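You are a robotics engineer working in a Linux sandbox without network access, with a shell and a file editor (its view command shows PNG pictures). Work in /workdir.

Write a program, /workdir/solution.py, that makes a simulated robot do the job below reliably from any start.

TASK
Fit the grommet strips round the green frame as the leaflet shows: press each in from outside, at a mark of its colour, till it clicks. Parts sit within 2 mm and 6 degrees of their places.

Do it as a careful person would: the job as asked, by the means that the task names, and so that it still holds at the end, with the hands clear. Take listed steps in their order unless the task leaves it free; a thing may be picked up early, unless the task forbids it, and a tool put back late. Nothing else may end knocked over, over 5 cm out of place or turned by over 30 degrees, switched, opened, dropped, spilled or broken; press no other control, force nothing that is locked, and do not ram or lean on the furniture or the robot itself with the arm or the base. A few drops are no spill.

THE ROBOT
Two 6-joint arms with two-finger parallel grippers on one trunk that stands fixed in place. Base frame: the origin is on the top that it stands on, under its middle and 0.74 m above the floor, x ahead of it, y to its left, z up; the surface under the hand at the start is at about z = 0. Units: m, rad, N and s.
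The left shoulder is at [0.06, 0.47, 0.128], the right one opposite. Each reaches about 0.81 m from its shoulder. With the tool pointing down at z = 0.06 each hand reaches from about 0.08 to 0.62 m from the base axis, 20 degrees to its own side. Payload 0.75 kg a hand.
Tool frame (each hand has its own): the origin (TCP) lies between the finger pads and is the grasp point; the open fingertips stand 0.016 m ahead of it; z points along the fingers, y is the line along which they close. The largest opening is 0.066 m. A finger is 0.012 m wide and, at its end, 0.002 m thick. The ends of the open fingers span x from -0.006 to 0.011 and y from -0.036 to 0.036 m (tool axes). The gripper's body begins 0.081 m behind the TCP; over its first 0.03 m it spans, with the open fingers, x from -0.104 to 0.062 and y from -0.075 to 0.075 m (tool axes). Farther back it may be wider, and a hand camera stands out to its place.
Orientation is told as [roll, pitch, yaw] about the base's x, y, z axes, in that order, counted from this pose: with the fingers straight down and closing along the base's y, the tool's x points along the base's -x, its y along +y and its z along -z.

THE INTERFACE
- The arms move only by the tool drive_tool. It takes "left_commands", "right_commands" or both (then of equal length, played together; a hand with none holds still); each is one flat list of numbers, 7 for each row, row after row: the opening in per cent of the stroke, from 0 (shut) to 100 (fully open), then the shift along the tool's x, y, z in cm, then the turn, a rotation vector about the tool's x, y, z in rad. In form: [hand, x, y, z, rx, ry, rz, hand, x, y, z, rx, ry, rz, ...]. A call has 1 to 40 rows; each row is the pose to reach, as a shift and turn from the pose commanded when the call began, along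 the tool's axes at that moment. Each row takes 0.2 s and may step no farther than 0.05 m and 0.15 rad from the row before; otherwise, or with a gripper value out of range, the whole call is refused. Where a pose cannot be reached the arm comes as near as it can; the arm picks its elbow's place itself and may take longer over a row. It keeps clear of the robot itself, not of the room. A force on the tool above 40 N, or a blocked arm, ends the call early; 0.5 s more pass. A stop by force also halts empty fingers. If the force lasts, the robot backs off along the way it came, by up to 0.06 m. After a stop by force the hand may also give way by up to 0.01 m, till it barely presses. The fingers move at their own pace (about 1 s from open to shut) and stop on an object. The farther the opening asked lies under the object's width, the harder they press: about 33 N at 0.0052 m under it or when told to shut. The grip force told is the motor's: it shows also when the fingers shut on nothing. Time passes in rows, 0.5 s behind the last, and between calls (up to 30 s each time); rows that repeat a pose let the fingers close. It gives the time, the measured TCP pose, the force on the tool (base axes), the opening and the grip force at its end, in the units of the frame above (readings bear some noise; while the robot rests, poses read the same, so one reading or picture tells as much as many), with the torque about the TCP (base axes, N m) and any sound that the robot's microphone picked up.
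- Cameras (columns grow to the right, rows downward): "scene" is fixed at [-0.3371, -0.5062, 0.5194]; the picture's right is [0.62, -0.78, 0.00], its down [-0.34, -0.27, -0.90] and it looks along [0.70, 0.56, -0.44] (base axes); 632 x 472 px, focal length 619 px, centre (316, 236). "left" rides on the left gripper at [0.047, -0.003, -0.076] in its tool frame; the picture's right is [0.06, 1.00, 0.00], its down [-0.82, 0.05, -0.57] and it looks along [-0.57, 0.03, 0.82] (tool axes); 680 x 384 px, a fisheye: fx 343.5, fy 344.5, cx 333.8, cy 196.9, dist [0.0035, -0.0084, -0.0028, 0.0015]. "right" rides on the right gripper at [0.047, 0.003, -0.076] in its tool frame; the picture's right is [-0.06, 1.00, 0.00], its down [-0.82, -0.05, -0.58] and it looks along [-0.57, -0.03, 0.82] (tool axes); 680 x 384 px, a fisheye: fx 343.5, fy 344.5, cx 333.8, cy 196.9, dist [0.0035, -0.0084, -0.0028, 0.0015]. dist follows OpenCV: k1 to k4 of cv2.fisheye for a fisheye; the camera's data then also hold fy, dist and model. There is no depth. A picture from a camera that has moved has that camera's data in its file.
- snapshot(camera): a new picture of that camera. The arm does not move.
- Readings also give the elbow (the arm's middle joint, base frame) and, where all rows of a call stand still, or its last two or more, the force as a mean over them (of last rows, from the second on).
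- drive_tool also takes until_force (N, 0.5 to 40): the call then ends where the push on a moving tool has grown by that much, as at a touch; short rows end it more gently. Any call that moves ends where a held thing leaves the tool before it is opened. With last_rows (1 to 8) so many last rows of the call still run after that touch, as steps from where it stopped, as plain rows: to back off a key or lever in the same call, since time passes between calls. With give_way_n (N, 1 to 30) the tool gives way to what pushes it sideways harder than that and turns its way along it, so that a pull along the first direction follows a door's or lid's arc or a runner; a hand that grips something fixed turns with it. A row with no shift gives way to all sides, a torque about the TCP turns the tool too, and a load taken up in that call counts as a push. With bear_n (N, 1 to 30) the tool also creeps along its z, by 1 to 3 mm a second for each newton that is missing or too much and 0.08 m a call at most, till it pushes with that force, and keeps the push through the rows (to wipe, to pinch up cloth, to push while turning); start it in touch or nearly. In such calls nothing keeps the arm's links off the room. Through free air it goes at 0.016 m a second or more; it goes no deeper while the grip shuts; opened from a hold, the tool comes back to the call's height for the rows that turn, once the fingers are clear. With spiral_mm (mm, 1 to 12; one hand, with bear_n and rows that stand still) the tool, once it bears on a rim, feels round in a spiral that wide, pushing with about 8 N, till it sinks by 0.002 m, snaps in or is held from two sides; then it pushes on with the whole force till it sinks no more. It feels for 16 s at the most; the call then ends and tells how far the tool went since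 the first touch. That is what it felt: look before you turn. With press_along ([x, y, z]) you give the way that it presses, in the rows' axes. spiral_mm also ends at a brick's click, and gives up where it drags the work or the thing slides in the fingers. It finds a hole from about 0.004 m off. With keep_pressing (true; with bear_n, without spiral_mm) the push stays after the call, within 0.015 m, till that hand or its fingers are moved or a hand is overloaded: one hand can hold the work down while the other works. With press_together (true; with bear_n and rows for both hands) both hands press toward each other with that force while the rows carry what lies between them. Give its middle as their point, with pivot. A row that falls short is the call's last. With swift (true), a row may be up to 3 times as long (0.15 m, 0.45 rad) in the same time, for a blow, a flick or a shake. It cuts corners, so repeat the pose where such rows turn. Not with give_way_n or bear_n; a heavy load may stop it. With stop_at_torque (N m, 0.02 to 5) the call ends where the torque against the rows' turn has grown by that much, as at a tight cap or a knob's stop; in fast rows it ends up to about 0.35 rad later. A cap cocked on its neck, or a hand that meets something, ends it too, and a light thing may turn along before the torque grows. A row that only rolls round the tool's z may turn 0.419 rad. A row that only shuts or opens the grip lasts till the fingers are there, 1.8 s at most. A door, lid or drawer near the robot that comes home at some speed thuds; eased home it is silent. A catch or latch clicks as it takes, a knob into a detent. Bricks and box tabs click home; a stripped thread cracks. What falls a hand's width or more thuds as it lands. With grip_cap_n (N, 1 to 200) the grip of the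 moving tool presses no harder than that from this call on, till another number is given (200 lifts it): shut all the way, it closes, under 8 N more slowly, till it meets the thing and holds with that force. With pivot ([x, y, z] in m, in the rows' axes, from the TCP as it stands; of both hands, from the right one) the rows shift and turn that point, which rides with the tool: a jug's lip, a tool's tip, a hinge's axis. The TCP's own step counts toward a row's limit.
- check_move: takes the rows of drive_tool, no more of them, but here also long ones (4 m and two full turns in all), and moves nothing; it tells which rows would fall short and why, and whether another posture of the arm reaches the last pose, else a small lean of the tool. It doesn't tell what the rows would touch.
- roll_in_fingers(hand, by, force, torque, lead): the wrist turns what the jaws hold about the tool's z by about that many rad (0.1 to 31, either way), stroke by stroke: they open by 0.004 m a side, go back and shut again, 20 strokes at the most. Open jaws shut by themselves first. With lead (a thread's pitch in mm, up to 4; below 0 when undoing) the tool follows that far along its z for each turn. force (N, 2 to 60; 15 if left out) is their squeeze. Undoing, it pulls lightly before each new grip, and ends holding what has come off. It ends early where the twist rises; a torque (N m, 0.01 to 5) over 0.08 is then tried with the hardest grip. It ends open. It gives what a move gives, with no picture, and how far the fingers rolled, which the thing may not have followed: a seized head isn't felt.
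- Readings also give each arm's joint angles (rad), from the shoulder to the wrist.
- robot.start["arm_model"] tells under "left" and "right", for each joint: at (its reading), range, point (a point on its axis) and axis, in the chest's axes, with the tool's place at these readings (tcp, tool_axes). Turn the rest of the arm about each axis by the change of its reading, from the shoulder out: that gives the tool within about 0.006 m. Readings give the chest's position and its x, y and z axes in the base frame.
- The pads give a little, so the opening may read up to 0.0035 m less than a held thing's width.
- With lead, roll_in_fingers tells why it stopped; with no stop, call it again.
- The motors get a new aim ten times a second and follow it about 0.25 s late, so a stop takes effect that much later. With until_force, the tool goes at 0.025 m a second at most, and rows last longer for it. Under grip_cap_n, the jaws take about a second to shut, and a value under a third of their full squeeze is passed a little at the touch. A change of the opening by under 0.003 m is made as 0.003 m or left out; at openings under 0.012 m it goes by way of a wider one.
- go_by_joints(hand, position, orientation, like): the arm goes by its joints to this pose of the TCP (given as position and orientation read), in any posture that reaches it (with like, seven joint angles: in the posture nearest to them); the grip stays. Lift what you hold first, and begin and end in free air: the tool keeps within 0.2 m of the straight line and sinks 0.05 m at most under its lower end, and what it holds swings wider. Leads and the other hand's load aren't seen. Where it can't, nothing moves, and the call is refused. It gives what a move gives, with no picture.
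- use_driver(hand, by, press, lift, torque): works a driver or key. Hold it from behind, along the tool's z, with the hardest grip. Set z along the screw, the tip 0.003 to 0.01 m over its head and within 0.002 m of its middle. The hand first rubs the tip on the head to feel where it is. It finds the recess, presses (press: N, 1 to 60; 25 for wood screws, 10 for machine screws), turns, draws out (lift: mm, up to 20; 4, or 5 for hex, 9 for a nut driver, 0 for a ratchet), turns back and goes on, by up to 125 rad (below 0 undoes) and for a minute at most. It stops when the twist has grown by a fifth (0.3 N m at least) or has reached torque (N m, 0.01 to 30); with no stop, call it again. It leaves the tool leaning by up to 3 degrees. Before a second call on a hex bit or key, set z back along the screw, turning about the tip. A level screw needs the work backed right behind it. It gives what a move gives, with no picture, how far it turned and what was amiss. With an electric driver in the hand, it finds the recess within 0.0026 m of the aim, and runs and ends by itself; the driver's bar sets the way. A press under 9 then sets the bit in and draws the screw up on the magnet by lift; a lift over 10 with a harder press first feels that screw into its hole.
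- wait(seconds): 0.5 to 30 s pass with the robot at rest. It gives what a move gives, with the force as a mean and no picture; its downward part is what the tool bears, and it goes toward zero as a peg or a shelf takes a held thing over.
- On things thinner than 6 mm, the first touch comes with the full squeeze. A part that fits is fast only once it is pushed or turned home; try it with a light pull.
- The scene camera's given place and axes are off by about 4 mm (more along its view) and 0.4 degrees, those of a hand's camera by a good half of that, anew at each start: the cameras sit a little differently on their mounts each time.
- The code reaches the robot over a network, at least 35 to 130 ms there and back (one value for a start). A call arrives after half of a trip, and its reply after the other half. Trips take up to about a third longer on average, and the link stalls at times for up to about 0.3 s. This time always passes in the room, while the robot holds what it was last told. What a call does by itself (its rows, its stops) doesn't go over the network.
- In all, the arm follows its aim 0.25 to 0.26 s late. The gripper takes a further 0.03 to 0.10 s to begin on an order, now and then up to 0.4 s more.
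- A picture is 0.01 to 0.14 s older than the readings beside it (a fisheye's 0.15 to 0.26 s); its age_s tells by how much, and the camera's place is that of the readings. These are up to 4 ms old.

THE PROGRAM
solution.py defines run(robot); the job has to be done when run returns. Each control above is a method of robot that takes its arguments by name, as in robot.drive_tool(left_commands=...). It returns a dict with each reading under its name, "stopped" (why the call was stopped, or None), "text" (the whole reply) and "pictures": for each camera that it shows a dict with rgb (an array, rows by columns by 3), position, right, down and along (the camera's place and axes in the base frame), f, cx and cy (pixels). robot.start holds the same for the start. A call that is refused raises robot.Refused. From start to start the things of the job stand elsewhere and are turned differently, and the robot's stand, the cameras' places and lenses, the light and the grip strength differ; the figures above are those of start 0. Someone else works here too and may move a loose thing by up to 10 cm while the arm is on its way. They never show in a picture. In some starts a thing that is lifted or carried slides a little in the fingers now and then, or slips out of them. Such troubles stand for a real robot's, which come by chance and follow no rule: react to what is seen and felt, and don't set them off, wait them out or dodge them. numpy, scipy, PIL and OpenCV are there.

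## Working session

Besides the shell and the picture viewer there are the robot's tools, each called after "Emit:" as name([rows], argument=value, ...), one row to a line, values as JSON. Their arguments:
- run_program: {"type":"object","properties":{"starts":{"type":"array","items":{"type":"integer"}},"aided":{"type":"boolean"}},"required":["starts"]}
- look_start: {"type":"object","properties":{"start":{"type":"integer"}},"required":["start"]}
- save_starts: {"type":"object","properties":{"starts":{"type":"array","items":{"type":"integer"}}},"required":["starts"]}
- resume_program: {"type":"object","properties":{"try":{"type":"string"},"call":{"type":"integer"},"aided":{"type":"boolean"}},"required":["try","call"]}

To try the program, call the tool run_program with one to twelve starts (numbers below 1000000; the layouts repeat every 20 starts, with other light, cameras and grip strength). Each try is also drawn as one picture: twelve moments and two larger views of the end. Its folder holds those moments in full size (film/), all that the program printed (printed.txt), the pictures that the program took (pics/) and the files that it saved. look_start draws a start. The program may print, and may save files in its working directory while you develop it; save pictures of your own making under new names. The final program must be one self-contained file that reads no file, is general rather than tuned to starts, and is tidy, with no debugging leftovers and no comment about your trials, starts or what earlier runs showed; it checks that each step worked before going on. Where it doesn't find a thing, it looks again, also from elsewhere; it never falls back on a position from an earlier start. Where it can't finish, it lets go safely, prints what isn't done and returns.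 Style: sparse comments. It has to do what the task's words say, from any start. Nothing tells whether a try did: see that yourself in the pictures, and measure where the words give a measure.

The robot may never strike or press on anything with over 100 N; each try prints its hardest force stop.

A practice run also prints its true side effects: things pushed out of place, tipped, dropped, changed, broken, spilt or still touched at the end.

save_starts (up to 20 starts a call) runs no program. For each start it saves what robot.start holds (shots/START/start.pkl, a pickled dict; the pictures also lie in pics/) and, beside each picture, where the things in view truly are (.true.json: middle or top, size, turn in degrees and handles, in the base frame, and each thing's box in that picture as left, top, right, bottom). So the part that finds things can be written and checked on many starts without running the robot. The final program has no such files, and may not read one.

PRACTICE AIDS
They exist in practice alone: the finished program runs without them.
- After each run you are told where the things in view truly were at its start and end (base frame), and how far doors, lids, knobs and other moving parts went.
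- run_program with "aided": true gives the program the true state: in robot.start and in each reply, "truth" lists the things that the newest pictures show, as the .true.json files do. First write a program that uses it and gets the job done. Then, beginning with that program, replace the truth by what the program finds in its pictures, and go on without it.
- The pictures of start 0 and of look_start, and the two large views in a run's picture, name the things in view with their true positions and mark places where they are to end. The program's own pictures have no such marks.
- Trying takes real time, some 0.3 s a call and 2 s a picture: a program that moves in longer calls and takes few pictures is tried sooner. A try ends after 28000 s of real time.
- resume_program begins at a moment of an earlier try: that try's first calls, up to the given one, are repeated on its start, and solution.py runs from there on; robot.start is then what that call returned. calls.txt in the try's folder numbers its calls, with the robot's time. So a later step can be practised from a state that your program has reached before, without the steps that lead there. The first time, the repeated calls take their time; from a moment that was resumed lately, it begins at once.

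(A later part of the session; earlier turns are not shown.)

```bash
cd /workdir; sed -n 315,400p src/e_job.py; cat src/z_debug.py; cat src/c_chain.py; cat dev/sum.sh; cat dev/ed.py
```

```text
            return abs(lean + 0.15) + max(0, lean - 0.3) + max(0, 0.9 - bend) + 0.35 * (arm is self.left)

        for spare in (0.12, 0.06):
            ways = [(arm, lean) for arm in self.arms for lean in self.LEANS
                    if self.insertion_fits(arm, inverse(grip_in_strip(kind, lean)), k, spare)]
            if ways:
                return sorted(ways, key=cost)
        raise Trouble("no arm reaches the place")

    def plan_grip(self, strip, ways):
        """An arm, the strip's way up and a lean to take it by its ends: one of the ways if it can be."""
        turns = [T for T in both_ways_up(strip.pose) if abs(attitude(T)[1]) < 2.1]
        direct = [(arm, turns[0], lean) for arm, lean in ways if abs(lean + attitude(turns[0])[1]) < 0.7]
        others = [(arm, T, lean - attitude(T)[1]) for arm in self.arms[::-1] for T in turns
                  for lean in np.arange(-0.75, 0.56, 0.1)]
        for arm, T, lean in direct + sorted(others, key=lambda other: abs(other[2] + 0.15)):
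            tip = grip_on(T, strip.kind, lean)
            if self.can_descend(arm, tip, strip.span + 14) and not self.crowded(strip, tip, strip.span + 14):
                return arm, T, lean
        return None

    def plan_rescue(self, strip):
        """The arm, pose and opening with the most room to take the strip anyhow, along the fingers."""
        points = strip.points()
        middle = np.r_[(points.max(0) + points.min(0))[:2] / 2, points[:, 2].min() + 1.5]
        options = []
        for yaw, lean in itertools.product(np.arange(16) * np.pi / 8, (0, -0.3, 0.3, -0.55, 0.55, -0.75, 0.7)):
            R = downward(yaw, lean)
            tip = shifted(low_corner_at(middle, R), -R[:, 0] * [1, 1, 0] * 2.5 * np.sign(R[2, 0] - 1e-9))
            opening = np.ptp(points @ R[:, 1]) + 14
            room = min(self.room(tip @ pose(-Z * back), opening) for back in range(0, 71, 14))
            merit = min(room, 10) - 3 * abs(lean) - 6 * self.crowded(strip, tip, opening) - opening / 20
            options += [(merit, arm, tip, opening) for arm in self.arms if room > 0]
        for _, arm, tip, opening in sorted(options, key=lambda option: -option[0]):
            if arm.solve(tip, 0.08) is not None and self.can_descend(arm, tip @ pose(-Z * 70), opening, 3):
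                return arm, tip, opening
        raise Trouble("the strip lies where no hand can take it")

    def free_spots(self):
        """Places on the bare table that both arms reach, the roomiest first."""
        spots = np.array([(x, y, 0.0) for x in range(110, 470, 18) for y in range(-160, 160, 18)])
        local = apply(inverse(self.belief.frame()), spots)
        taken = np.array(self.board + [strip.pose[:3, 3] for strip in self.loose] + [np.zeros(3)])
        free = np.min([np.hypot(*local.T[:2]) - 120, np.hypot(*spots.T[:2]) - 110, 100 - local[:, 0],
                       np.linalg.norm(spots[:, None] - taken, axis=2).min(1) - 35]
                      + [2 * (600 - np.hypot(*(spots - arm.chain.shoulder).T[:2])) for arm in self.arms], 0)
        return [spots[i] for i in np.argsort(-free) if free[i] > 12]

    def plan_relay(self, arm, ways):
        """A pose on the bare table where this arm can leave its strip and the inserting arm take it."""
        kind, opening = arm.load.kind, arm.load.span + 14
        pitch = np.clip(lean_of(arm.held), -0.62, 0.5) - lean_of(arm.held)
        choices = []
        for spot, yaw in itertools.product(self.free_spots(), HEADINGS):
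            down = pose(spot, turned(yaw, pitch))
            choices.append((shifted(down, -Z * underside(down, kind)), pose(spot + Z * HALF_HEIGHT, turned(yaw))))
        demands = [*itertools.product((14, 9), ways[:3]), *itertools.product((7,), ways + [(arm, -0.15)])]
        for margin, (taker, lean) in demands:
            for down, upright in choices:
                if (self.can_descend(taker, grip_on(upright, kind, lean), opening, margin)
                        and self.can_descend(arm, down @ inverse(arm.held), opening, margin)):
                    return down, upright
        raise Trouble("there is no free spot to put the strip down")

    def plan_pinch(self, kind, k):
        ways = [(abs(abs(lean) - 0.4) + 0.06 * (lean > 0) + 0.25 * arm.parked, arm, yaw, lean) for arm in self.arms
                for yaw in (np.pi / 2, -np.pi / 2) for lean in np.arange(-0.5, 0.51, 0.1)]
        for _, arm, yaw, lean in sorted(ways, key=lambda way: way[0]):
            poses = [self.seat(k) @ pinch_in_seat(kind, downward(yaw, lean), z) for z in (-2, 26)]
            if all(arm.solve(T, 0.1) is not None and self.room(T, 0, False) > 5 for T in poses):
                return arm, downward(yaw, lean), 3.4 - 4.5 * abs(lean)
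        raise Trouble("no arm reaches over the strip")

    # Handling.

    def spot_again(self, arm, strip):
        """The strip's pose from a new picture, or None if it does not lie about as expected."""
        headings = attitude(strip.pose)[0] + np.array([-0.15, 0, 0.15])
        where, likeness = resting_strip(*self.look(arm), strip.kind, strip.pose[:3, 3], headings, 42)
        return where if likeness > 0.47 else None

    def search_round(self, arm, kind, place):
        """Looks down on the table round a place where a strip has gone missing."""
        known = [strip.pose[:2, 3] for strip in self.loose if strip.kind == kind]
        for yaw, back in ((0, 0), (0, 70), (0, -70), (1.5, 0), (-1.5, 0)):
            heading = yaw + angle_about(Z, X, place - arm.chain.shoulder)


# ======== debug hooks (not part of the final file)
import pickle, time, traceback, functools, copy
np.set_printoptions(precision=2, suppress=True, linewidth=200)
LOG = []; TRACE = []; NCALL = [0]; CLOCK = [0.0]; DEPTH = [0]; STATES = {}
def deg(v): return np.r_[v[:3], np.degrees(v[3:])]
def T_(*a): TRACE.append('%4d %6.1f %s' % (NCALL[0], CLOCK[0], ' ' * DEPTH[0] + ' '.join(('%.2f' % x if isinstance(x, float) else str(x)) for x in a)))
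class Proxy:
    def __init__(s, r): s.r = r; s.start = r.start; s.Refused = r.Refused
    def __getattr__(s, name):
        def call(**kw):
            o = getattr(s.r, name)(**kw); NCALL[0] += 1; CLOCK[0] = o.get('t', CLOCK[0])
            e = {k: v for k, v in o.items() if k != 'pictures'}
            e['pictures'] = {c: {k: v for k, v in p.items() if k != 'rgb'} for c, p in (o.get('pictures') or {}).items()}
            LOG.append(('call', NCALL[0], name, kw, e))
            if o.get('truth'):
                tr = o['truth']; TRUE['last'] = tr['things'] if isinstance(tr, dict) and 'things' in tr else tr if isinstance(tr, list) else [t for v in tr.values() for t in (v['things'] if isinstance(v, dict) else v)]
                for t in TRUE['last']:
                    if t['name'] == 'frame jig': TRUE['jig'] = t
            for l in o['text'].split('\n'):
                if 'out of reach' in l or l.startswith(('heard', 'stopped')) or 'short' in l: T_('!!', l[:230])
            return o
        return call
def hook(cls, name, before=None, after=None):
    f = getattr(cls, name)
    @functools.wraps(f)
    def g(*a, **k):
        if before: before(*a, **k)
        DEPTH[0] += 1
        try: r = f(*a, **k)
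        except Trouble as t:
            if not hasattr(t, 'told'): t.told = 1; T_('TROUBLE', name, str(t)[:150])
            raise
        finally: DEPTH[0] -= 1
        if after: after(r, *a, **k)
        return r
    setattr(cls, name, g)
FITS = []
hook(Fit, '__init__', after=lambda r, s, p, g, prior, *a: (setattr(s, 'm2', s.change @ np.linalg.solve(prior, s.change)), FITS.append(s), FITS.__delitem__(slice(0, -9))))
def after_frame(r, s, arm, pic, camera, insist):
    f = FITS[-1] if FITS and FITS[-1] is not getattr(s, '_f', None) else None
    if f is None: return
    if r or insist: T_('frame', arm.side[0], r, deg(f.change), f.support, f.share, 'm2 %.0f' % f.m2)
    LOG.append(('frame', NCALL[0], arm.side, r, f.pose, f.information, arm.last_looked, arm.tip_in_camera, s.belief.state.copy(), f.support, f.share, s._pre))
def before_frame(s, arm, pic, camera, insist):
    s._f = FITS[-1] if FITS else None
    view = lambda st: inverse(camera(st)) @ s.belief.frame(st); sl = s.belief.slope(view) if insist else None
    s._pre = (view(s.belief.state), sl if sl is None else sl @ s.belief.covariance @ sl.T, list(s.entered), arm.load and (arm.load.kind, arm.held), arm.width())
hook(Job, 'see_frame', before=before_frame, after=after_frame)
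hook(Job, 'spot_again', after=lambda r, s, arm, st: (T_('spot', r is not None and deg(to_vector(inverse(st.pose) @ r)), FITS[-1].share), LOG.append(('spot', NCALL[0], arm.side, st.kind, st.pose, r, arm.tip() @ inverse(arm.tip_in_camera), arm.tip_in_camera))))
def after_held(r, s, arm, pic, lw):
    G = inverse(arm.held); T_('held', G[:3, 3], 'lean', float(lean_of(arm.held)), 'lead', float(finger_lead(arm.held, arm.load.kind)), 'd', deg(to_vector(inverse(s._h) @ arm.held)), FITS[-1].support, FITS[-1].share)
    LOG.append(('held', NCALL[0], arm.side, arm.load.kind, arm.tip_in_camera @ s._h, arm.tip_in_camera @ arm.held, arm.tip_in_camera))
hook(Job, 'see_held', before=lambda s, arm, pic, lw: setattr(s, '_h', arm.held), after=after_held)
AVG = [0]; _avg = np.average
def average(*a, **k): AVG[0] = _avg(*a, **k); return AVG[0]
np.average = average
hook(Job, 'looks_entered', before=lambda *a: AVG.__setitem__(0, -1), after=lambda r, s, arm, pic, k: (T_('KEPT', r, float(AVG[0]), true_rel(arm, K_[0])), LOG.append(('kept', NCALL[0], arm.side, arm.load.kind, arm.tip_in_camera @ arm.held, None, arm.tip_in_camera))))
hook(Job, 'looks_shallow', after=lambda r, s, arm, pic, k: T_('SEEN', r, *['%.2f/%.0f/%.2f' % ((inverse(arm.tip_in_camera @ arm.held) @ f.pose)[0, 3], f.support, f.share) for f in FITS[-3:]]))
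hook(Arm, 'call', after=lambda r, s, c, aim, **a: 'like' in a and T_('BY_JOINTS', s.side, s.reply[s.side + '_joint angles']))
hook(Arm, 'travel', after=lambda r, s, g, *a: T_('travel', s.side[0], (s.tip() - g)[:3, 3], 'droop', s.droop * 1e3))
def desc(st): a = attitude(both_ways_up(st.pose)[0]); return '%s%s %.0f/%.0f:%.2f' % (COLOUR[st.kind][0], np.round(st.pose[:3, 3]).astype(int), *np.degrees(a), st.rank)
def after_strips(r, s, pic, cam, kinds, near=None):
    T_('strips', len(r), *[desc(x) for x in r]); LOG.append(('strips', NCALL[0], cam, kinds, near, [(x.kind, x.pose) for x in r]))
hook(Job, 'see_strips', after=after_strips)
hook(Approach, 'come', after=lambda r, s, g: (T_('come', (s.arm.tip() - g)[:3, 3] @ np.c_[s.way, np.cross(Z, s.way), Z] if abs(s.way[2]) < .5 else (s.arm.tip() - g)[:3, 3], 'trim', np.round(s.trim * 1000).astype(int)),
     LOG.append(('come', NCALL[0], s.arm.side, s.arm.chain.inverse(s.arm.aim), s.arm.joints(), s.sides, s.run, s.arm.chain.moments(s.arm.joints()), s.passes))))
hook(Approach, 'advance', after=lambda r, s, g: T_('advance', (s.arm.tip() - g)[:3, 3] @ np.c_[s.way, np.cross(Z, s.way), Z] if abs(s.way[2]) < .5 else (s.arm.tip() - g)[:3, 3], 'F', np.array(s.arm.reply[s.arm.side + '_force'])))
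hook(Arm, 'grip', after=lambda r, s, o: T_('grip', s.side[0], float(o), '->', float(s.width())))
hook(Approach, 'land', after=lambda r, s, g: T_('landed', apply(inverse(g), s.arm.tip()[:3, 3])))
hook(Job, 'plan_grip', after=lambda r, s, st, w: T_('plan_grip', desc(st), r and (r[0].side, round(float(r[2]), 2))))
hook(Job, 'ways_to_insert', after=lambda r, s, kind, k: T_('ways', [(a.side[0], l) for a, l in r[:4]]))
hook(Job, 'plan_relay', after=lambda r, s, a, w: T_('relay', r[1][:2, 3], float(np.degrees(attitude(r[1])[0]))))
hook(Job, 'plan_pinch', after=lambda r, s, kind, k: T_('pinch', r[0].side, r[1][:, 2], float(r[2])))
for n in ('pick', 'put_down', 'press_home', 'clear_hands', 'rescue', 'search_round', 'survey', 'learn_arm', 'find_frame'):
    hook(Job, n, before=functools.partial(lambda n, *a: T_(n.upper()), n))
K_ = [None]; TRUE = {}
def true_rel(arm, k):
    if 'jig' not in TRUE: return ''
    j = TRUE['jig']; F = pose([*(np.array(j['centre'][:2]) * 1000), 85], turned(np.radians(j['yaw'] + 90))) @ pose([0, -210.5, 0]); S = F @ RING.seat(k)
    c = [(apply(inverse(S), np.array(t['centre']) * 1000), t) for t in TRUE['last'] if 'grommet' in t['name']]
    if not c: return ''
    p, t = min(c, key=lambda c: np.linalg.norm(c[0]))
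    return 'TRUE %s yaw %.0f tilt %s' % (np.round(p - [3.0, 0, 0], 1), (t['yaw'] + 90 - np.degrees(angle_about(Z, X, S[:3, 0])) + 90) % 180 - 90, t['tilt'])
def rel(s, arm, cam):
    if not arm.load and K_[0] is not None and 'jig' in TRUE: T_('STRIP', true_rel(arm, K_[0]))
    if arm.load and K_[0] is not None:
        E = inverse(s.seat(K_[0])) @ cam @ arm.tip_in_camera @ arm.held
        if abs(E[2, 3]) < 8 and abs(E[0, 3]) < 30:
            tips = apply(E, SHAPE[arm.load.kind].tips).mean(0) - SHAPE[arm.load.kind].tips.mean(0)
            T_('REL tips', tips, deg(to_vector(E))[3:], true_rel(arm, K_[0])); LOG.append(('rel', NCALL[0], arm.side, arm.load.kind, K_[0], tips, E))
hook(Job, 'look', after=lambda r, s, arm, *a, **k: rel(s, arm, r[1]))
hook(Job, 'insert', before=lambda s, arm, k: (T_('INSERT', arm.side, k), K_.__setitem__(0, k)), after=lambda *a: K_.__setitem__(0, None))
JOB = [None]
hook(Job, 'press_home', before=lambda s, kind, k: K_.__setitem__(0, k))
hook(Job, 'fetch', before=lambda s, kind, k: K_.__setitem__(0, None))
hook(Job, 'push_in', after=lambda r, s, a, h: T_('PUSH gap', float(r), 'lead', float(finger_lead(a.arm.held, a.arm.load.kind)), 'lean', float(lean_of(a.arm.held))))
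hook(Job, 'plan_rescue', after=lambda r, s, st: T_('plan_rescue', desc(st), r[0].side, r[1][:3, 2], float(r[2])))
def look_after_push(r, s, g):
    if abs(s.way[2]) < .5 and s.arm.load and CHECK_PUSH:
        job = JOB[0]; keep = job.belief.state.copy(), job.belief.covariance.copy(), s.arm.held, s.arm.last_looked
        job.belief.loosen_frame(.4); see = job.see_held; job.see_held = lambda *a: None
        try: job.look(s.arm)
        except Trouble: pass
        del job.see_held; job.belief.state, job.belief.covariance, s.arm.held, s.arm.last_looked = keep
hook(Approach, 'press', after=lambda r, s, g, f, rise=0: T_('press', f, rise, 'x', float((inverse(JOB[0].seat(K_[0])) @ s.arm.tip() @ s.arm.held)[0, 3]), (s.arm.tip() - g)[:3, 3] @ np.c_[np.cross(Z, s.way), Z], 'F', np.array(s.arm.reply[s.arm.side + '_force'])))
hook(Approach, 'relax', after=lambda r, s: T_('press 0 0 x', float((inverse(JOB[0].seat(K_[0])) @ s.arm.tip() @ s.arm.held)[0, 3]), apply(inverse(JOB[0].seat(K_[0])) @ s.arm.tip() @ s.arm.held, SHAPE[s.arm.load.kind].tips.mean(0))[1:], 'F', np.array(s.arm.reply[s.arm.side + '_force'])))
hook(Approach, 'advance', after=look_after_push)
hook(Approach, 'press', after=lambda r, s, g, *a: look_after_push(r, s, g))
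def save_state(s, kind, k):
    T_('=====', COLOUR[kind], k, 'frame', s.belief.state[34:] * [1, 1, 57.3]); DEPTH[0] = 0
hook(Job, 'fit_strip', before=save_state, after=lambda r, s, kind, k: T_('DONE' if r else 'FAILED', k))
hook(Job, '__init__', after=lambda r, s, robot: JOB.__setitem__(0, s))
_run = run
def run(robot):
    t0 = time.time(); c0 = time.process_time()
    try: _run(Proxy(robot))
    except BaseException: print(traceback.format_exc()[-900:])
    finally:
        st = dict(robot.start); st['pictures'] = {c: {k: v for k, v in p.items() if k != 'rgb'} for c, p in st['pictures'].items()}
        pickle.dump((st, LOG), open('log.pkl', 'wb')); open('trace.txt', 'w').write('\n'.join(TRACE) + '\n')
        print('calls', NCALL[0], 'sim', CLOCK[0], 'real %.0f cpu %.0f' % (time.time() - t0, time.process_time() - c0), 'done', sum(' DONE' in l for l in TRACE), 'troubles', sum('TROUBLE' in l for l in TRACE))
CHECK_PUSH = False
# ---------------------------------------------------------------- kinematics

class Chain:
    """Waist, shoulder, elbow and a wrist whose three axes meet."""

    joints = [0, 1, 3, 4, 5, 6]

    def __init__(self, start, side):
        model = start["arm_model"][side]
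        chest = pose(np.array(start["chest position"]) * 1000, orthonormal(start["chest axes"]))
        self.home = np.array(model["at"])[self.joints]
        self.limits = np.array(model["range"])[self.joints]
        self.points = apply(chest, np.array(model["point"])[self.joints] * 1000)
        self.axes = unit(np.array(model["axis"])[self.joints]) @ chest[:3, :3].T
        self.tool = chest @ pose(np.array(model["tcp"]) * 1000, orthonormal(model["tool_axes"]))
        self.shoulder, self.elbow, self.wrist = self.points[[1, 2, 4]]
        self.wrist_in_tool = apply(inverse(self.tool), self.wrist)
        self.straight = self.home[2] - angle_about(self.axes[2], self.elbow - self.shoulder, self.wrist - self.elbow)

    def links(self, q):
        T, links = np.eye(4), []
        for axis, point, angle in zip(self.axes, self.points, q - self.home):
            R = rotation(axis * angle)
            T = T @ pose(point - R @ point, R)
            links.append(T)
        return links

    def forward(self, q):
        return self.links(q)[-1] @ self.tool

    def inverse(self, T):
        return self.closed_form(T @ inverse(self.forward(self.closed_form(T))) @ T)

    def closed_form(self, T):
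        a, change = self.axes, np.zeros(6)
        wrist = apply(T, self.wrist_in_tool) - self.shoulder
        upper, fore = self.elbow - self.shoulder, self.wrist - self.elbow
        change[0] = angle_about(a[0], upper + fore, wrist)
        cos = (wrist @ wrist - upper @ upper - fore @ fore) / (2 * np.linalg.norm(upper) * np.linalg.norm(fore))
        change[2] = np.arccos(np.clip(cos, -1, 1)) - angle_about(a[2], upper, fore)
        waist, elbow = rotation(a[0] * change[0]), rotation(a[2] * change[2])
        change[1] = angle_about(a[1], upper + elbow @ fore, waist.T @ wrist)
        R = (waist @ rotation(a[1] * change[1]) @ elbow).T @ T[:3, :3] @ self.tool[:3, :3].T
        change[4] = np.arccos(np.clip(a[3] @ R @ a[5], -1, 1)) - angle_about(a[4], a[3], a[5])
        pitch = rotation(a[4] * change[4])
        change[3] = angle_about(a[3], pitch @ a[5], R @ a[5])
        change[5] = angle_about(a[5], a[4], (rotation(a[3] * change[3]) @ pitch).T @ R @ a[4])
        return wrap(self.home + change)

    def levers(self, q, point):
        """How far the point moves for a turn of each joint."""
        links = self.links(q)
        return np.array([np.cross(T[:3, :3] @ axis, point - apply(T, centre))
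                         for T, axis, centre in zip(links, self.axes, self.points)])

    def moments(self, q):
        """The weight's moment about shoulder and elbow, roughly, in N m."""
        links = self.links(q)
        centres = [apply(links[1], (self.shoulder + self.elbow) / 2), apply(links[2], (self.elbow + self.wrist) / 2),
                   apply(links[5] @ self.tool, -130 * Z)]
        out = np.cross(links[0][:3, :3] @ self.axes[1], Z)
        upper, fore, hand = np.array(centres) @ out
        shoulder, elbow = self.shoulder @ out, apply(links[1], self.elbow) @ out
        return 0.0098 * np.abs([0.8 * upper + 0.7 * fore + hand - 2.5 * shoulder, 0.7 * fore + hand - 1.7 * elbow])


#!/bin/bash
# one line per place
for r in "$@"; do for d in /workdir/runs/$r*; do echo "## $d"; grep -E "=====|INSERT|PUSH|TROUBLE|grip . 0.00 -> (1[0-3]|[0-9])\.|heard|FAILED|PUT_DOWN|FORCED|RESCUE|SEARCH_ROUND|SURVEY" $d/trace.txt | sed -n '/=====/,$p' | sed 's/  */ /g; s/ frame \[.*//; s/!! heard: /*/; s/grip . 0.00 -> /w/; s/PUT_DOWN/v/; s/FORCED DROP/DROP/; s/TROUBLE travel the held thing left the tool//; s/w0.00//; s/SEARCH_ROUND/SR/; s/ lead .* lean / @/; s/PUSH gap /P/; s/INSERT \(.\).*/\1/; s/TROUBLE [a-z_]* \(.\{,40\}\).*/[\1]/' | awk '{ n=$1; $1=""; t=$2; $2=""; if ($3=="=====") printf "\n%s %d",n,t; printf "%s", $0}' | sed 's/  */ /g; s/===== //; s/ @-0.1[3-7]//g' | cut -c1-${W:-260}; echo; done; done
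def sub(f,a,b):
    f='/workdir/src/'+f; s=open(f).read(); assert s.count(a)==1,(f,s.count(a),a); open(f,'w').write(s.replace(a,b))
def between(f,a,b,new):
    f='/workdir/src/'+f; s=open(f).read(); assert s.count(a)==1,(f,s.count(a),a); i=s.index(a); j=s.index(b,i+1) if b else len(s); open(f,'w').write(s[:i]+new+s[j:])
```

```bash
cd /workdir; ls runs | tail -5; ls runs/046* | head; cat src/a_geometry.py
```

```text
046_start51
046_start66
046_start77
047_start17
047_start51
runs/046_start140:
calls.txt
film
film.png
log.pkl
pics
printed.txt
solution.py
trace.txt

"""Fits the grommet strips round the racket frame. Lengths are in mm, angles in rad."""

import contextlib
import itertools

import cv2
import numpy as np
from scipy import linalg, ndimage

RED, YELLOW, BLACK = 2, 3, 4  # a kind of strip goes by its number of pegs
COLOUR = {RED: "red", YELLOW: "yellow", BLACK: "black"}
# The leaflet's order. A place is counted in holes from the throat, plus on the far side.
PLACES = ([(BLACK, k) for k in (23, 29, 35, -35, -29, -23)]
          + [(YELLOW, k) for k in (17.5, 12.5, -17.5, -12.5)]
          + [(RED, k) for k in (8, 4, -8, -4)])

PITCH = 9.416
FRAME_HEIGHT = 85.0
HALF_LENGTH = {RED: 8.51, YELLOW: 13.33, BLACK: 17.92}
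HALF_HEIGHT, THICKNESS, BEND = 5.0, 4.0, 0.0087
PEG_LENGTH, PEG_RADIUS = 9.6, 1.58
UPRIGHT, ON_PEGS, ON_BACK = 0.0, 0.405, -np.pi / 2

STROKE = 66.0
TIP_HALF_WIDTH, FRONT_SLOPE = 4.9, 0.349
X, Y, Z = np.eye(3)


class Trouble(Exception):
    """A step did not work."""


class Missing(Trouble):
    """A strip is nowhere to be seen."""


SETBACKS = (Trouble, cv2.error, ValueError, ArithmeticError)  # the last three from a fit that goes astray


# ---------------------------------------------------------------- geometry

def rotation(vector):
    return cv2.Rodrigues(np.asarray(vector, float))[0]


def rotation_vector(R):
    w = np.array([R[2, 1] - R[1, 2], R[0, 2] - R[2, 0], R[1, 0] - R[0, 1]]) / 2
    size = np.linalg.norm(w) + 1e-15
    return w / size * np.arctan2(size, (np.trace(R) - 1) / 2)


def pose(position=(0, 0, 0), R=np.eye(3)):
    T = np.eye(4)
    T[:3, :3], T[:3, 3] = R, position
    return T


def from_vector(v):
    return pose(v[:3], rotation(v[3:]))


def to_vector(T):
    return np.r_[T[:3, 3], rotation_vector(T[:3, :3])]


def inverse(T):
    return pose(-T[:3, :3].T @ T[:3, 3], T[:3, :3].T)


def apply(T, points):
    return points @ T[:3, :3].T + T[:3, 3]


def shifted(T, by):
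    return pose(T[:3, 3] + by, T[:3, :3])


def unit(v):
    return v / (np.linalg.norm(v, axis=-1, keepdims=True) + 1e-12)


def orthonormal(columns):
    u, _, v = np.linalg.svd(np.array(columns, float).T)
    return u @ v


def turned(yaw, pitch=0.0, roll=0.0):
    return rotation(Z * yaw) @ rotation(Y * pitch) @ rotation(X * roll)


def downward(yaw, lean=0.0, roll=0.0):
    """Axes of a hand that points down; a lean below zero tips it to its camera's side."""
    return turned(yaw, lean, roll) @ np.diag([-1.0, 1.0, -1.0])


def angle_about(axis, a, b):
    a, b = a - axis * (a @ axis), b - axis * (b @ axis)
    return np.arctan2(axis @ np.cross(a, b), a @ b)


def wrap(angle):
    return (angle + np.pi) % (2 * np.pi) - np.pi


# ---------------------------------------------------------------- the parts

class Ring:
    """The frame's head, about its middle, y toward the throat; `arc` runs from the throat."""

    half_width, half_height, roundness = 3.295, 4.818, 2.72
    mark_height = 5.53
    mark_arcs = np.array([k * PITCH for _, k in PLACES])
    mark_halves = np.array([{RED: 6.43, YELLOW: 11.22, BLACK: 15.93}[n] for n, _ in PLACES])
    eyelet_arcs = np.array([(k + i - (n - 1) / 2) * PITCH for n, k in PLACES for i in range(n)])
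    eyelet_depth = 3.15

    def __init__(self):
        bearing = np.linspace(-np.pi, np.pi, 2001)
        r = self.radius(bearing)
        self.line = np.c_[r * np.sin(bearing), r * np.cos(bearing), 0 * r]
        length = np.r_[0, np.cumsum(np.linalg.norm(np.diff(self.line, axis=0), axis=1))]
        self.arcs = length - length[1000]
        self.tangents = unit(np.gradient(self.line, axis=0))
        self.half_round = self.arcs[-1]

    @staticmethod
    def radius(bearing):
        terms = (113.351, 7.462, -0.719, -0.127, -0.093)
        return sum(c * np.cos(2 * i * bearing) for i, c in enumerate(terms))

    def at(self, arc):
        """Centre line, tangent and outward normal."""
        centre, tangent = (np.stack([np.interp(arc, self.arcs, c) for c in table.T], -1)
                           for table in (self.line, self.tangents))
        return centre, tangent, np.cross(Z, tangent)

    def outline(self, arc, side, eye):
        centre, _, out = self.at(arc)
        view = centre - eye
        a = -view[:, 2] * side * self.half_width
        b = (view * out).sum(1) * side * self.half_height
        power = self.roundness / (self.roundness - 1)
        norm = (np.abs(a) ** power + np.abs(b) ** power) ** (1 / power)
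        a, b = (np.sign(v) * np.abs(v / norm) ** (power - 1) for v in (a, b))
        return centre + a[:, None] * out * self.half_width + np.outer(b, Z) * self.half_height

    def seat(self, k):
        """Pose of a strip that is home at place k."""
        centre, _, out = self.at(k * PITCH)
        out = unit(out)
        return pose(centre + 3.5 * out, np.c_[-out, np.cross(Z, -out), Z])

    def distance(self, points):
        """From the centre line."""
        x, y, z = points.T
        return np.hypot(np.hypot(x, y) - self.radius(np.arctan2(x, y)), z)


class StripShape:
    """A strip about the middle of its inner face, x along the pegs and y along its length."""

    def __init__(self, kind):
        self.half = HALF_LENGTH[kind]
        self.sag = BEND * self.half ** 2 / 2
        y = (np.arange(kind) - (kind - 1) / 2) * PITCH
        self.roots = np.c_[BEND * y * y / 2, y, 0 * y]
        self.tips = self.roots + X * PEG_LENGTH
        self.sections = np.array([[self.plate(u, v, w) for v in (0, 1) for w in (-1, 1)]
                                  for u in np.linspace(-1, 1, 5)])
        self.corners = np.vstack([self.sections.reshape(-1, 3), self.tips - Z * PEG_RADIUS])
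        self.sides = np.array([(self.plate(u, v, w), unit(Y + X * BEND * u * self.half), X * (1 - 2 * v), Z * w)
                               for u in np.linspace(-0.86, 0.86, 5 * kind)
                               for v in (0, 1) for w in (-1, 1)])
        self.ends = np.array([(self.plate(u, v, w), X) for u in (-1, 1)
                              for v in (0.35, 0.65) for w in (-1, 1)]
                             + [(self.plate(u, v, w), Z) for u in (-1, 1)
                                for v in (0, 1) for w in (-0.6, -0.2, 0.2, 0.6)])

    def plate(self, along, back, up):
        y = along * self.half
        return np.array([BEND * y * y / 2 - back * THICKNESS, y, up * HALF_HEIGHT])

    def on_peg(self, points):
        return points[:, 0] > self.sag + 0.2

    def peg_rims(self, eye, angles):
        """Points and tangents on the outline of the pegs' round ends."""
        centre = self.tips - X * PEG_RADIUS
        view = unit(centre - eye)
        across = unit(np.cross(view, X))[:, None]
        ahead = np.cross(across, view[:, None])
        sin, cos = np.sin(angles)[None, :, None], np.cos(angles)[None, :, None]
        return centre[:, None] + PEG_RADIUS * (across * sin + ahead * cos), across * cos - ahead * sin

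    def pieces(self, eye):
        """Point sets whose convex hulls make up the strip as seen from the eye."""
        rims = self.peg_rims(eye, np.linspace(-np.pi, np.pi, 12, endpoint=False))[0]
        shanks = rims[:, [3, 9]] - X * (PEG_LENGTH - PEG_RADIUS)
        return (np.concatenate([self.sections[:-1], self.sections[1:]], 1),
                np.concatenate([rims, shanks], 1))

    def edges(self, eye, with_ends):
        """Points and tangents of all edges that may lie on the outline."""
        rims, tangents = self.peg_rims(eye, np.array([-np.pi / 2, np.pi / 2, -0.8, -0.3, 0.3, 0.8]))
        shanks = (rims[:, :2, None] - np.outer(np.linspace(0.4, 7.2, 7), X)).reshape(-1, 3)
        # A face that is seen at a grazing angle mirrors the table, so its edges mislead.
        facing = np.einsum("ij,ikj->ik", unit(eye - self.sides[:, 0]), self.sides[:, 2:])
        plate = self.sides[(np.abs(facing - 0.13) > 0.13).all(1), :2]
        plate = np.vstack([plate, self.ends]) if with_ends else plate
        return (np.vstack([plate[:, 0], rims[:, 2:].reshape(-1, 3), shanks]),
                np.vstack([plate[:, 1], tangents[:, 2:].reshape(-1, 3), np.tile(X, (len(shanks), 1))]))


RING = Ring()
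SHAPE = {kind: StripShape(kind) for kind in COLOUR}
```

```bash
cd /workdir; sed -n 296,322p src/e_job.py; W=400 dev/sum.sh 046 | grep -A4 146; grep -n "" runs/046_start146/trace.txt | sed -n '/===== black 23/,/DONE 23/p' | grep -E "INSERT|advance|press|PUSH|KEPT|SEEN|TROUBLE|REL" | cut -c1-170 | head -90
```

```text
                 (left, 290, 110, -0.3), (left, 390, 130, -0.3), (left, 170, 120, -0.3), (left, 330, 230, -1.6),
                 (left, 220, 200, -1.6), (left, 400, 260, -0.8), (left, 220, 260, 0.3), (left, 330, 130, 1.2)]
        for arm, x, y, yaw in views:
            self.view_from(arm, x, y, 150, yaw)
            self.note(self.see_strips(*self.look(arm), kinds, least))
            if sum(strip.kind in kinds for strip in self.loose) >= enough:
                return

    # Planning.

    def insertion_fits(self, arm, held, k, spare):
        poses = [self.seat(k) @ pose([x, 0, z]) @ inverse(held) for x, z in ((-26, 26), (-26, 0), (0, 0))]
        return all(arm.solve(T, spare) is not None and self.room(T, 0, False) > 0 for T in poses)

    def ways_to_insert(self, kind, k):
        """Arms and leans that serve this place, the best first."""
        def cost(way):
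            arm, lean = way
            bend = arm.reach(self.seat(k) @ grip_in_strip(kind, lean))[2] - arm.chain.straight
            return abs(lean + 0.15) + max(0, lean - 0.3) + max(0, 0.9 - bend) + 0.35 * (arm is self.left)

        for spare in (0.12, 0.06):
            ways = [(arm, lean) for arm in self.arms for lean in self.LEANS
                    if self.insertion_fits(arm, inverse(grip_in_strip(kind, lean)), k, spare)]
            if ways:
                return sorted(ways, key=cost)
        raise Trouble("no arm reaches the place")
## /workdir/runs/046_start146

24 56 black 23 SR v l Pinf @0.53 [the left arm cannot reach its goal] v l Pinf @0.52 [the left arm cannot reach its goal] v v v l P3.21 @0.52 [the pegs do not go far enough in with th] v l P3.25 @0.53 [the pegs do not go far enough in with th] v v l P0.97 @0.53 *snap w12.60
263 527 black 29 r P2.23 *snap w12.60
299 606 yellow 17.50 v l P0.60 @0.31 w12.90 *snap w11.50
46:  34   78.5      advance [-0.13  0.26 -0.23] F [ 2.1 -0.6  3.3]
55:  41   92.5     advance [1.15 0.73 1.51] F [-0.5  0.6  8.1]
67:  53  124.3      advance [-0.31 -1.16  0.91] F [ 0.3 -0.3  3.1]
72:  57  130.8  INSERT left 23
80:  63  143.3   REL tips [-14.86   0.09  -0.08] [ 0.04 -0.24 -0.16] 
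84:  65  146.3   REL tips [-14.    -0.82   0.99] [ 0.1   0.23 -0.34] 
85:  66  147.6     advance [-1.16 -0.2  -0.1 ] F [ 11.2 -15.5  -1.1]
86:  67  149.2     press 2 0 x -4.21 [0.17 2.41] F [ 13.3 -16.7  -0.8]
87:  68  150.8     press 5 0 x -3.93 [0.15 2.84] F [ 13.9 -15.2  -1.4]
88:  69  152.6    press 0 0 x -3.74 [0.19 3.  ] F [-2.1  4.2 -3.6]
89:  69  152.6   PUSH gap inf lead -0.26 lean 0.53
94:  72  158.2   REL tips [-17.33   0.75  -0.32] [ 0.33 15.98  0.45] 
95:  72  158.2    TROUBLE come the left arm cannot reach its goal
104:  78  171.8     advance [ 2.03 -1.09  5.41] F [ 1.9 -2.5  8.6]
114:  86  190.1      advance [ 0.34 -0.96 -0.02] F [ 0.8 -1.5  4. ]
118:  89  193.4  INSERT left 23
126:  95  205.9   REL tips [-15.05   0.96  -0.71] [-0.04 -0.29  0.11] 
130:  97  208.8   REL tips [-15.59   0.77   1.14] [ 0.02 -0.3   0.05] 
134:  99  211.8   REL tips [-13.98   0.15   1.18] [-0.03 -0.01 -0.27] 
135: 100  213.2     advance [-0.77 -0.1  -0.17] F [  9.9 -14.4   0. ]
136: 101  214.8     press 2 0 x -5.39 [-0.3   1.58] F [ 13.4 -17.9  -2.1]
137: 102  216.3     press 5 0 x -4.05 [0.05 2.5 ] F [ 13.6 -14.4  -1.1]
138: 103  217.5     press 5 -0.50 x -3.96 [0.08 2.6 ] F [ 12.6 -14.3  -1.9]
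139: 104  219.3    press 0 0 x -3.53 [0.09 2.95] F [ 2.3 -4.1  0.3]
140: 104  219.3   PUSH gap inf lead -0.99 lean 0.52
145: 107  225.1   REL tips [-17.54  -0.77  -1.23] [-0.03 17.31  0.71] 
146: 107  225.1    TROUBLE come the left arm cannot reach its goal
155: 113  239.2     advance [ 1.64 -1.21  5.4 ] F [0.1 1.  8.8]
166: 122  258.0      advance [-2.36 -0.63 -0.41] F [0.1 0.4 3.4]
177: 131  275.7     advance [ 0.47 -2.84  4.8 ] F [0.8 1.1 7. ]
187: 140  293.1      advance [ 0.86 -0.3  -0.12] F [ 0.7 -1.5  3.4]
196: 147  304.6     advance [ 0.61 -2.02  4.66] F [0.6 1.9 7. ]
204: 154  319.1      advance [ 0.17 -0.3   1.04] F [ 1.8 -0.5  3.3]
208: 157  322.3  INSERT left 23
216: 163  335.5   REL tips [-15.23   0.16   0.41] [ 0.03  0.04 -0.16] 
217: 164  336.8     advance [-0.84 -0.14  0.11] F [ 10.3 -13.7  -0.4]
218: 165  338.4     press 2 0 x -5.46 [-0.36  1.65] F [ 14.  -16.5  -2.1]
219: 166  340.0     press 5 0 x -3.22 [-0.11  1.96] F [ 12.7 -13.   -2. ]
220: 167  341.8    press 0 0 x -3.12 [-0.13  2.14] F [-0.3  1.1 -3.2]
221: 167  341.8   PUSH gap 3.21 lead -0.68 lean 0.52
222: 168  341.8   KEPT True 1.00 
223: 168  341.8   SEEN True -0.04/10/0.43 4.16/23/0.88 4.16/23/0.88
225: 169  345.0   TROUBLE insert the pegs do not go far enough in with this grip
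234: 175  357.5     advance [-0.17 -2.39  4.67] F [0.1 2.1 6.4]
248: 187  385.4      advance [-0.6  -0.57  1.34] F [ 0.9 -1.9  3.3]
252: 190  388.8  INSERT left 23
260: 196  401.1   REL tips [-14.79  -0.28   3.14] [ 0.07 -0.23 -0.04] 
264: 198  404.1   REL tips [-14.87   1.11   2.07] [ 0.05 -0.02 -0.2 ] 
268: 200  407.1   REL tips [-14.31   0.66   2.47] [-0.04 -0.21 -0.11] 
272: 202  410.1   REL tips [-15.08  -0.36   2.33] [ 0.01 -0.17 -0.05] 
273: 203  411.4     advance [-0.58  0.16 -1.06] F [ 10.5 -14.1  -1. ]
274: 204  413.0     press 2 0 x -3.25 [0.42 0.31] F [ 13.  -15.8  -1.3]
275: 205  414.4    press 0 0 x -3.31 [0.46 1.18] F [ 3.8 -6.5  0.1]
276: 205  414.4   PUSH gap 3.25 lead -0.40 lean 0.53
277: 206  414.4   KEPT True 1.00 
278: 206  414.4   SEEN True 0.28/9/0.35 4.53/23/1.00 4.54/23/0.88
280: 207  417.5   TROUBLE insert the pegs do not go far enough in with this grip
289: 213  429.7     advance [ 0.18 -3.51  4.61] F [-0.2  0.8  5.6]
300: 222  447.1      advance [ 0.02 -0.02 -0.09] F [ 0.7 -2.6  3.4]
309: 229  458.3     advance [ 0.37 -2.02  4.83] F [-0.5  0.   7.2]
317: 236  473.0      advance [-0.75 -0.94  0.3 ] F [ 0.6 -1.7  4.3]
321: 239  476.3  INSERT left 23
329: 245  488.6   REL tips [-12.81   1.23   1.81] [ 0.02  0.01 -0.39] 
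333: 247  491.6   REL tips [-16.17  -0.96   1.2 ] [-0.03  0.08 -0.1 ] 
334: 248  492.9     advance [-2.01 -0.67  0.12] F [ 13.3 -16.1  -2.1]
335: 249  494.7     press 5 0 x -3.79 [ 0.53 -0.77] F [ 10.4 -11.3  -1.2]
336: 250  496.1     press 2 0 x -0.97 [ 0.11 -0.76] F [ 12.  -15.7  -1.3]
337: 251  497.5    press 0 0 x -1.01 [ 0.12 -0.18] F [ 4.  -5.8  0. ]
338: 251  497.5   PUSH gap 0.97 lead -1.14 lean 0.53
339: 252  497.5   KEPT True 1.00 
340: 252  497.5   SEEN False 2.15/26/1.00 2.14/23/1.00 2.14/23/1.00
347: 258  512.8      advance [2.37 0.38 1.7 ] F [ 14.8 -13.5   0.8]
```

```bash
cd /workdir/dev; cat t77.py; python3 t77.py 046_start146 left 64 69; python3 t77.py 046_start146 left 99 104;  python3 t77.py 046_start146 left 247 251
```

```text
from load import *
r=Run(sys.argv[1]); ch,out=aims(r,sys.argv[2])
for n in range(int(sys.argv[3]),int(sys.argv[4])+1):
    if n in out:
        a,q,F=out[n]
        if n==int(sys.argv[3]): q0=q; print(q0, 'bend',q0[2]-ch.straight,'mom',ch.moments(q))
        print(n,'cmd',np.round((a-q0)*1000,1),'got',np.round((q-q0)*1000,1),'lag',np.round((a-q)*1000,1),F)
[ 0.98  0.73  0.97 -0.36  1.03 -2.38] bend 0.7707820265874324 mom [9.26 4.22]
64 cmd [  7.3 -19.8  -1.9  -4.7   2.1   7. ] got [0. 0. 0. 0. 0. 0.] lag [  7.3 -19.8  -1.9  -4.7   2.1   7. ] [  9.9 -15.1   0.5]
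66 cmd [ 15.4 -43.2  40.2 -11.6  -9.2  24.6] got [  6.3 -18.4  32.5  -3.8  -8.5  17.8] lag [  9.1 -24.8   7.7  -7.8  -0.7   6.9] [ 11.2 -15.5  -1.1]
67 cmd [ 29.4 -58.5  70.3 -13.5 -16.6  35.9] got [ 10.8 -37.1  61.4 -12.  -25.9  34.9] lag [ 18.6 -21.4   8.9  -1.5   9.3   1. ] [ 13.3 -16.7  -0.8]
68 cmd [ 42.1 -56.5  69.7  -8.4 -11.6  35.1] got [ 12.4 -38.7  63.9 -17.4 -26.5  33.5] lag [ 29.7 -17.7   5.8   9.1  14.9   1.6] [ 13.9 -15.2  -1.4]
69 cmd [ 15.5 -46.4  64.7 -21.5 -29.   36.1] got [ 13.  -38.7  63.8 -18.5 -25.5  32.8] lag [ 2.5 -7.7  0.9 -3.1 -3.4  3.2] [-2.1  4.2 -3.6]Traceback (most recent call last):
  File "/workdir/dev/t77.py", line 7, in <module>
    print(n,'cmd',np.round((a-q0)*1000,1),'got',np.round((q-q0)*1000,1),'lag',np.round((a-q)*1000,1),F)
                              ^^
NameError: name 'q0' is not defined. Did you mean: 'q'?
Traceback (most recent call last):
  File "/workdir/dev/t77.py", line 7, in <module>
    print(n,'cmd',np.round((a-q0)*1000,1),'got',np.round((q-q0)*1000,1),'lag',np.round((a-q)*1000,1),F)
                              ^^
NameError: name 'q0' is not defined. Did you mean: 'q'?
```

```bash
cd /workdir/dev; python3 t77.py 046_start146 left 98 104;  python3 t77.py 046_start146 left 246 251; python3 t77.py 046_start146 left 162 167; python3 t77.py 046_start146 left 201 205
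```

```text
[ 0.98  0.74  0.94 -0.35  1.04 -2.39] bend 0.7466892447421732 mom [9.3  4.22]
98 cmd [  6.5 -21.    1.5  -8.8  -1.1   7.5] got [0. 0. 0. 0. 0. 0.] lag [  6.5 -21.    1.5  -8.8  -1.1   7.5] [ 10.1 -13.9  -0.5]
100 cmd [ 14.  -46.   47.9 -16.9 -18.   26.4] got [  5.9 -21.   39.7  -7.2 -14.9  16. ] lag [  8.2 -24.9   8.2  -9.7  -3.2  10.4] [  9.9 -14.4   0. ]
101 cmd [ 28.  -61.5  78.5 -18.7 -25.8  37.5] got [  9.  -37.   67.7 -19.5 -36.5  39. ] lag [ 19.  -24.5  10.7   0.8  10.7  -1.4] [ 13.4 -17.9  -2.1]
102 cmd [ 40.7 -59.4  77.8 -13.6 -20.7  36.7] got [ 11.7 -41.1  72.5 -22.8 -35.7  38.9] lag [ 29.  -18.3   5.4   9.3  15.   -2.2] [ 13.6 -14.4  -1.1]
103 cmd [ 40.7 -59.1  78.9 -13.9 -22.   37.3] got [ 11.8 -41.4  72.7 -22.9 -35.6  39.1] lag [ 28.9 -17.6   6.2   9.   13.6  -1.8] [ 12.6 -14.3  -1.9]
104 cmd [ 14.8 -47.9  71.1 -29.2 -35.9  39.7] got [ 12.4 -41.8  72.4 -22.9 -33.3  35.9] lag [ 2.4 -6.  -1.3 -6.3 -2.6  3.7] [ 2.3 -4.1  0.3]
[ 0.98  0.74  0.95 -0.36  1.03 -2.38] bend 0.752694149493153 mom [9.3  4.22]
246 cmd [  9.3 -24.1  11.  -11.   -4.1  13.9] got [0. 0. 0. 0. 0. 0.] lag [  9.3 -24.1  11.  -11.   -4.1  13.9] [ 10.5 -14.5  -0.4]
248 cmd [ 18.5 -51.3  60.2 -18.6 -20.7  33.4] got [  8.2 -28.6  53.8 -11.6 -25.6  24.1] lag [ 10.3 -22.7   6.4  -7.    5.    9.3] [ 13.3 -16.1  -2.1]
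249 cmd [ 39.5 -47.2  57.9  -9.8 -11.7  31.6] got [ 14.  -31.5  58.2  -9.5 -15.1  32. ] lag [ 25.4 -15.8  -0.4  -0.3   3.4  -0.4] [ 10.4 -11.3  -1.2]
250 cmd [ 32.5 -66.7  90.4 -20.6 -28.1  44.7] got [ 17.1 -48.1  91.  -17.9 -36.1  38.9] lag [ 15.3 -18.6  -0.6  -2.7   8.    5.8] [ 12.  -15.7  -1.3]
251 cmd [ 21.1 -55.   94.4 -27.1 -38.9  46. ] got [ 17.5 -50.   96.1 -20.6 -41.8  43.3] lag [ 3.7 -5.  -1.7 -6.5  2.9  2.7] [ 4.  -5.8  0. ]
[ 0.98  0.74  0.94 -0.35  1.05 -2.39] bend 0.7456261391668281 mom [9.3  4.22]
162 cmd [  6.9 -25.3  10.8  -8.4  -5.6   7.4] got [0. 0. 0. 0. 0. 0.] lag [  6.9 -25.3  10.8  -8.4  -5.6   7.4] [ 10.  -14.8  -0.2]
164 cmd [ 15.2 -54.1  62.  -16.2 -23.3  27. ] got [  7.1 -27.3  48.   -7.3 -17.   16.1] lag [  8.1 -26.8  14.   -8.9  -6.3  10.9] [ 10.3 -13.7  -0.4]
165 cmd [ 29.2 -69.5  92.3 -18.  -30.8  38.2] got [ 10.5 -41.6  73.4 -20.  -35.6  38.4] lag [ 18.7 -27.9  19.    2.    4.8  -0.2] [ 14.  -16.5  -2.1]
166 cmd [ 41.9 -67.5  91.7 -12.9 -25.8  37.3] got [ 13.7 -48.4  84.7 -23.1 -37.9  37.3] lag [ 28.2 -19.    7.   10.2  12.2   0. ] [ 12.7 -13.   -2. ]
167 cmd [ 16.7 -57.7  90.2 -29.7 -42.7  40.1] got [ 14.  -48.4  84.6 -23.6 -37.5  35.2] lag [ 2.7 -9.3  5.5 -6.1 -5.2  4.9] [-0.3  1.1 -3.2]
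[ 0.98  0.74  0.94 -0.35  1.04 -2.39] bend 0.7486640880382752 mom [9.29 4.22]
201 cmd [  8.6 -28.2  19.5 -11.9 -12.8  12.6] got [0. 0. 0. 0. 0. 0.] lag [  8.6 -28.2  19.5 -11.9 -12.8  12.6] [ 10.7 -14.5   0.7]
203 cmd [ 16.6 -54.9  69.2 -21.  -32.6  31.6] got [  8.6 -23.9  48.6 -10.5 -20.1  20.2] lag [  8.1 -31.   20.7 -10.6 -12.5  11.4] [ 10.5 -14.1  -1. ]
204 cmd [ 30.7 -70.2  99.3 -23.  -40.1  42.9] got [ 14.9 -44.3  86.  -26.3 -44.3  44.4] lag [ 15.8 -25.8  13.3   3.4   4.2  -1.5] [ 13.  -15.8  -1.3]
205 cmd [ 18.8 -54.   93.9 -34.2 -50.7  49.1] got [ 15.6 -47.2  94.  -31.2 -53.   47.5] lag [ 3.2 -6.7 -0.1 -3.   2.2  1.6] [ 3.8 -6.5  0.1]
```

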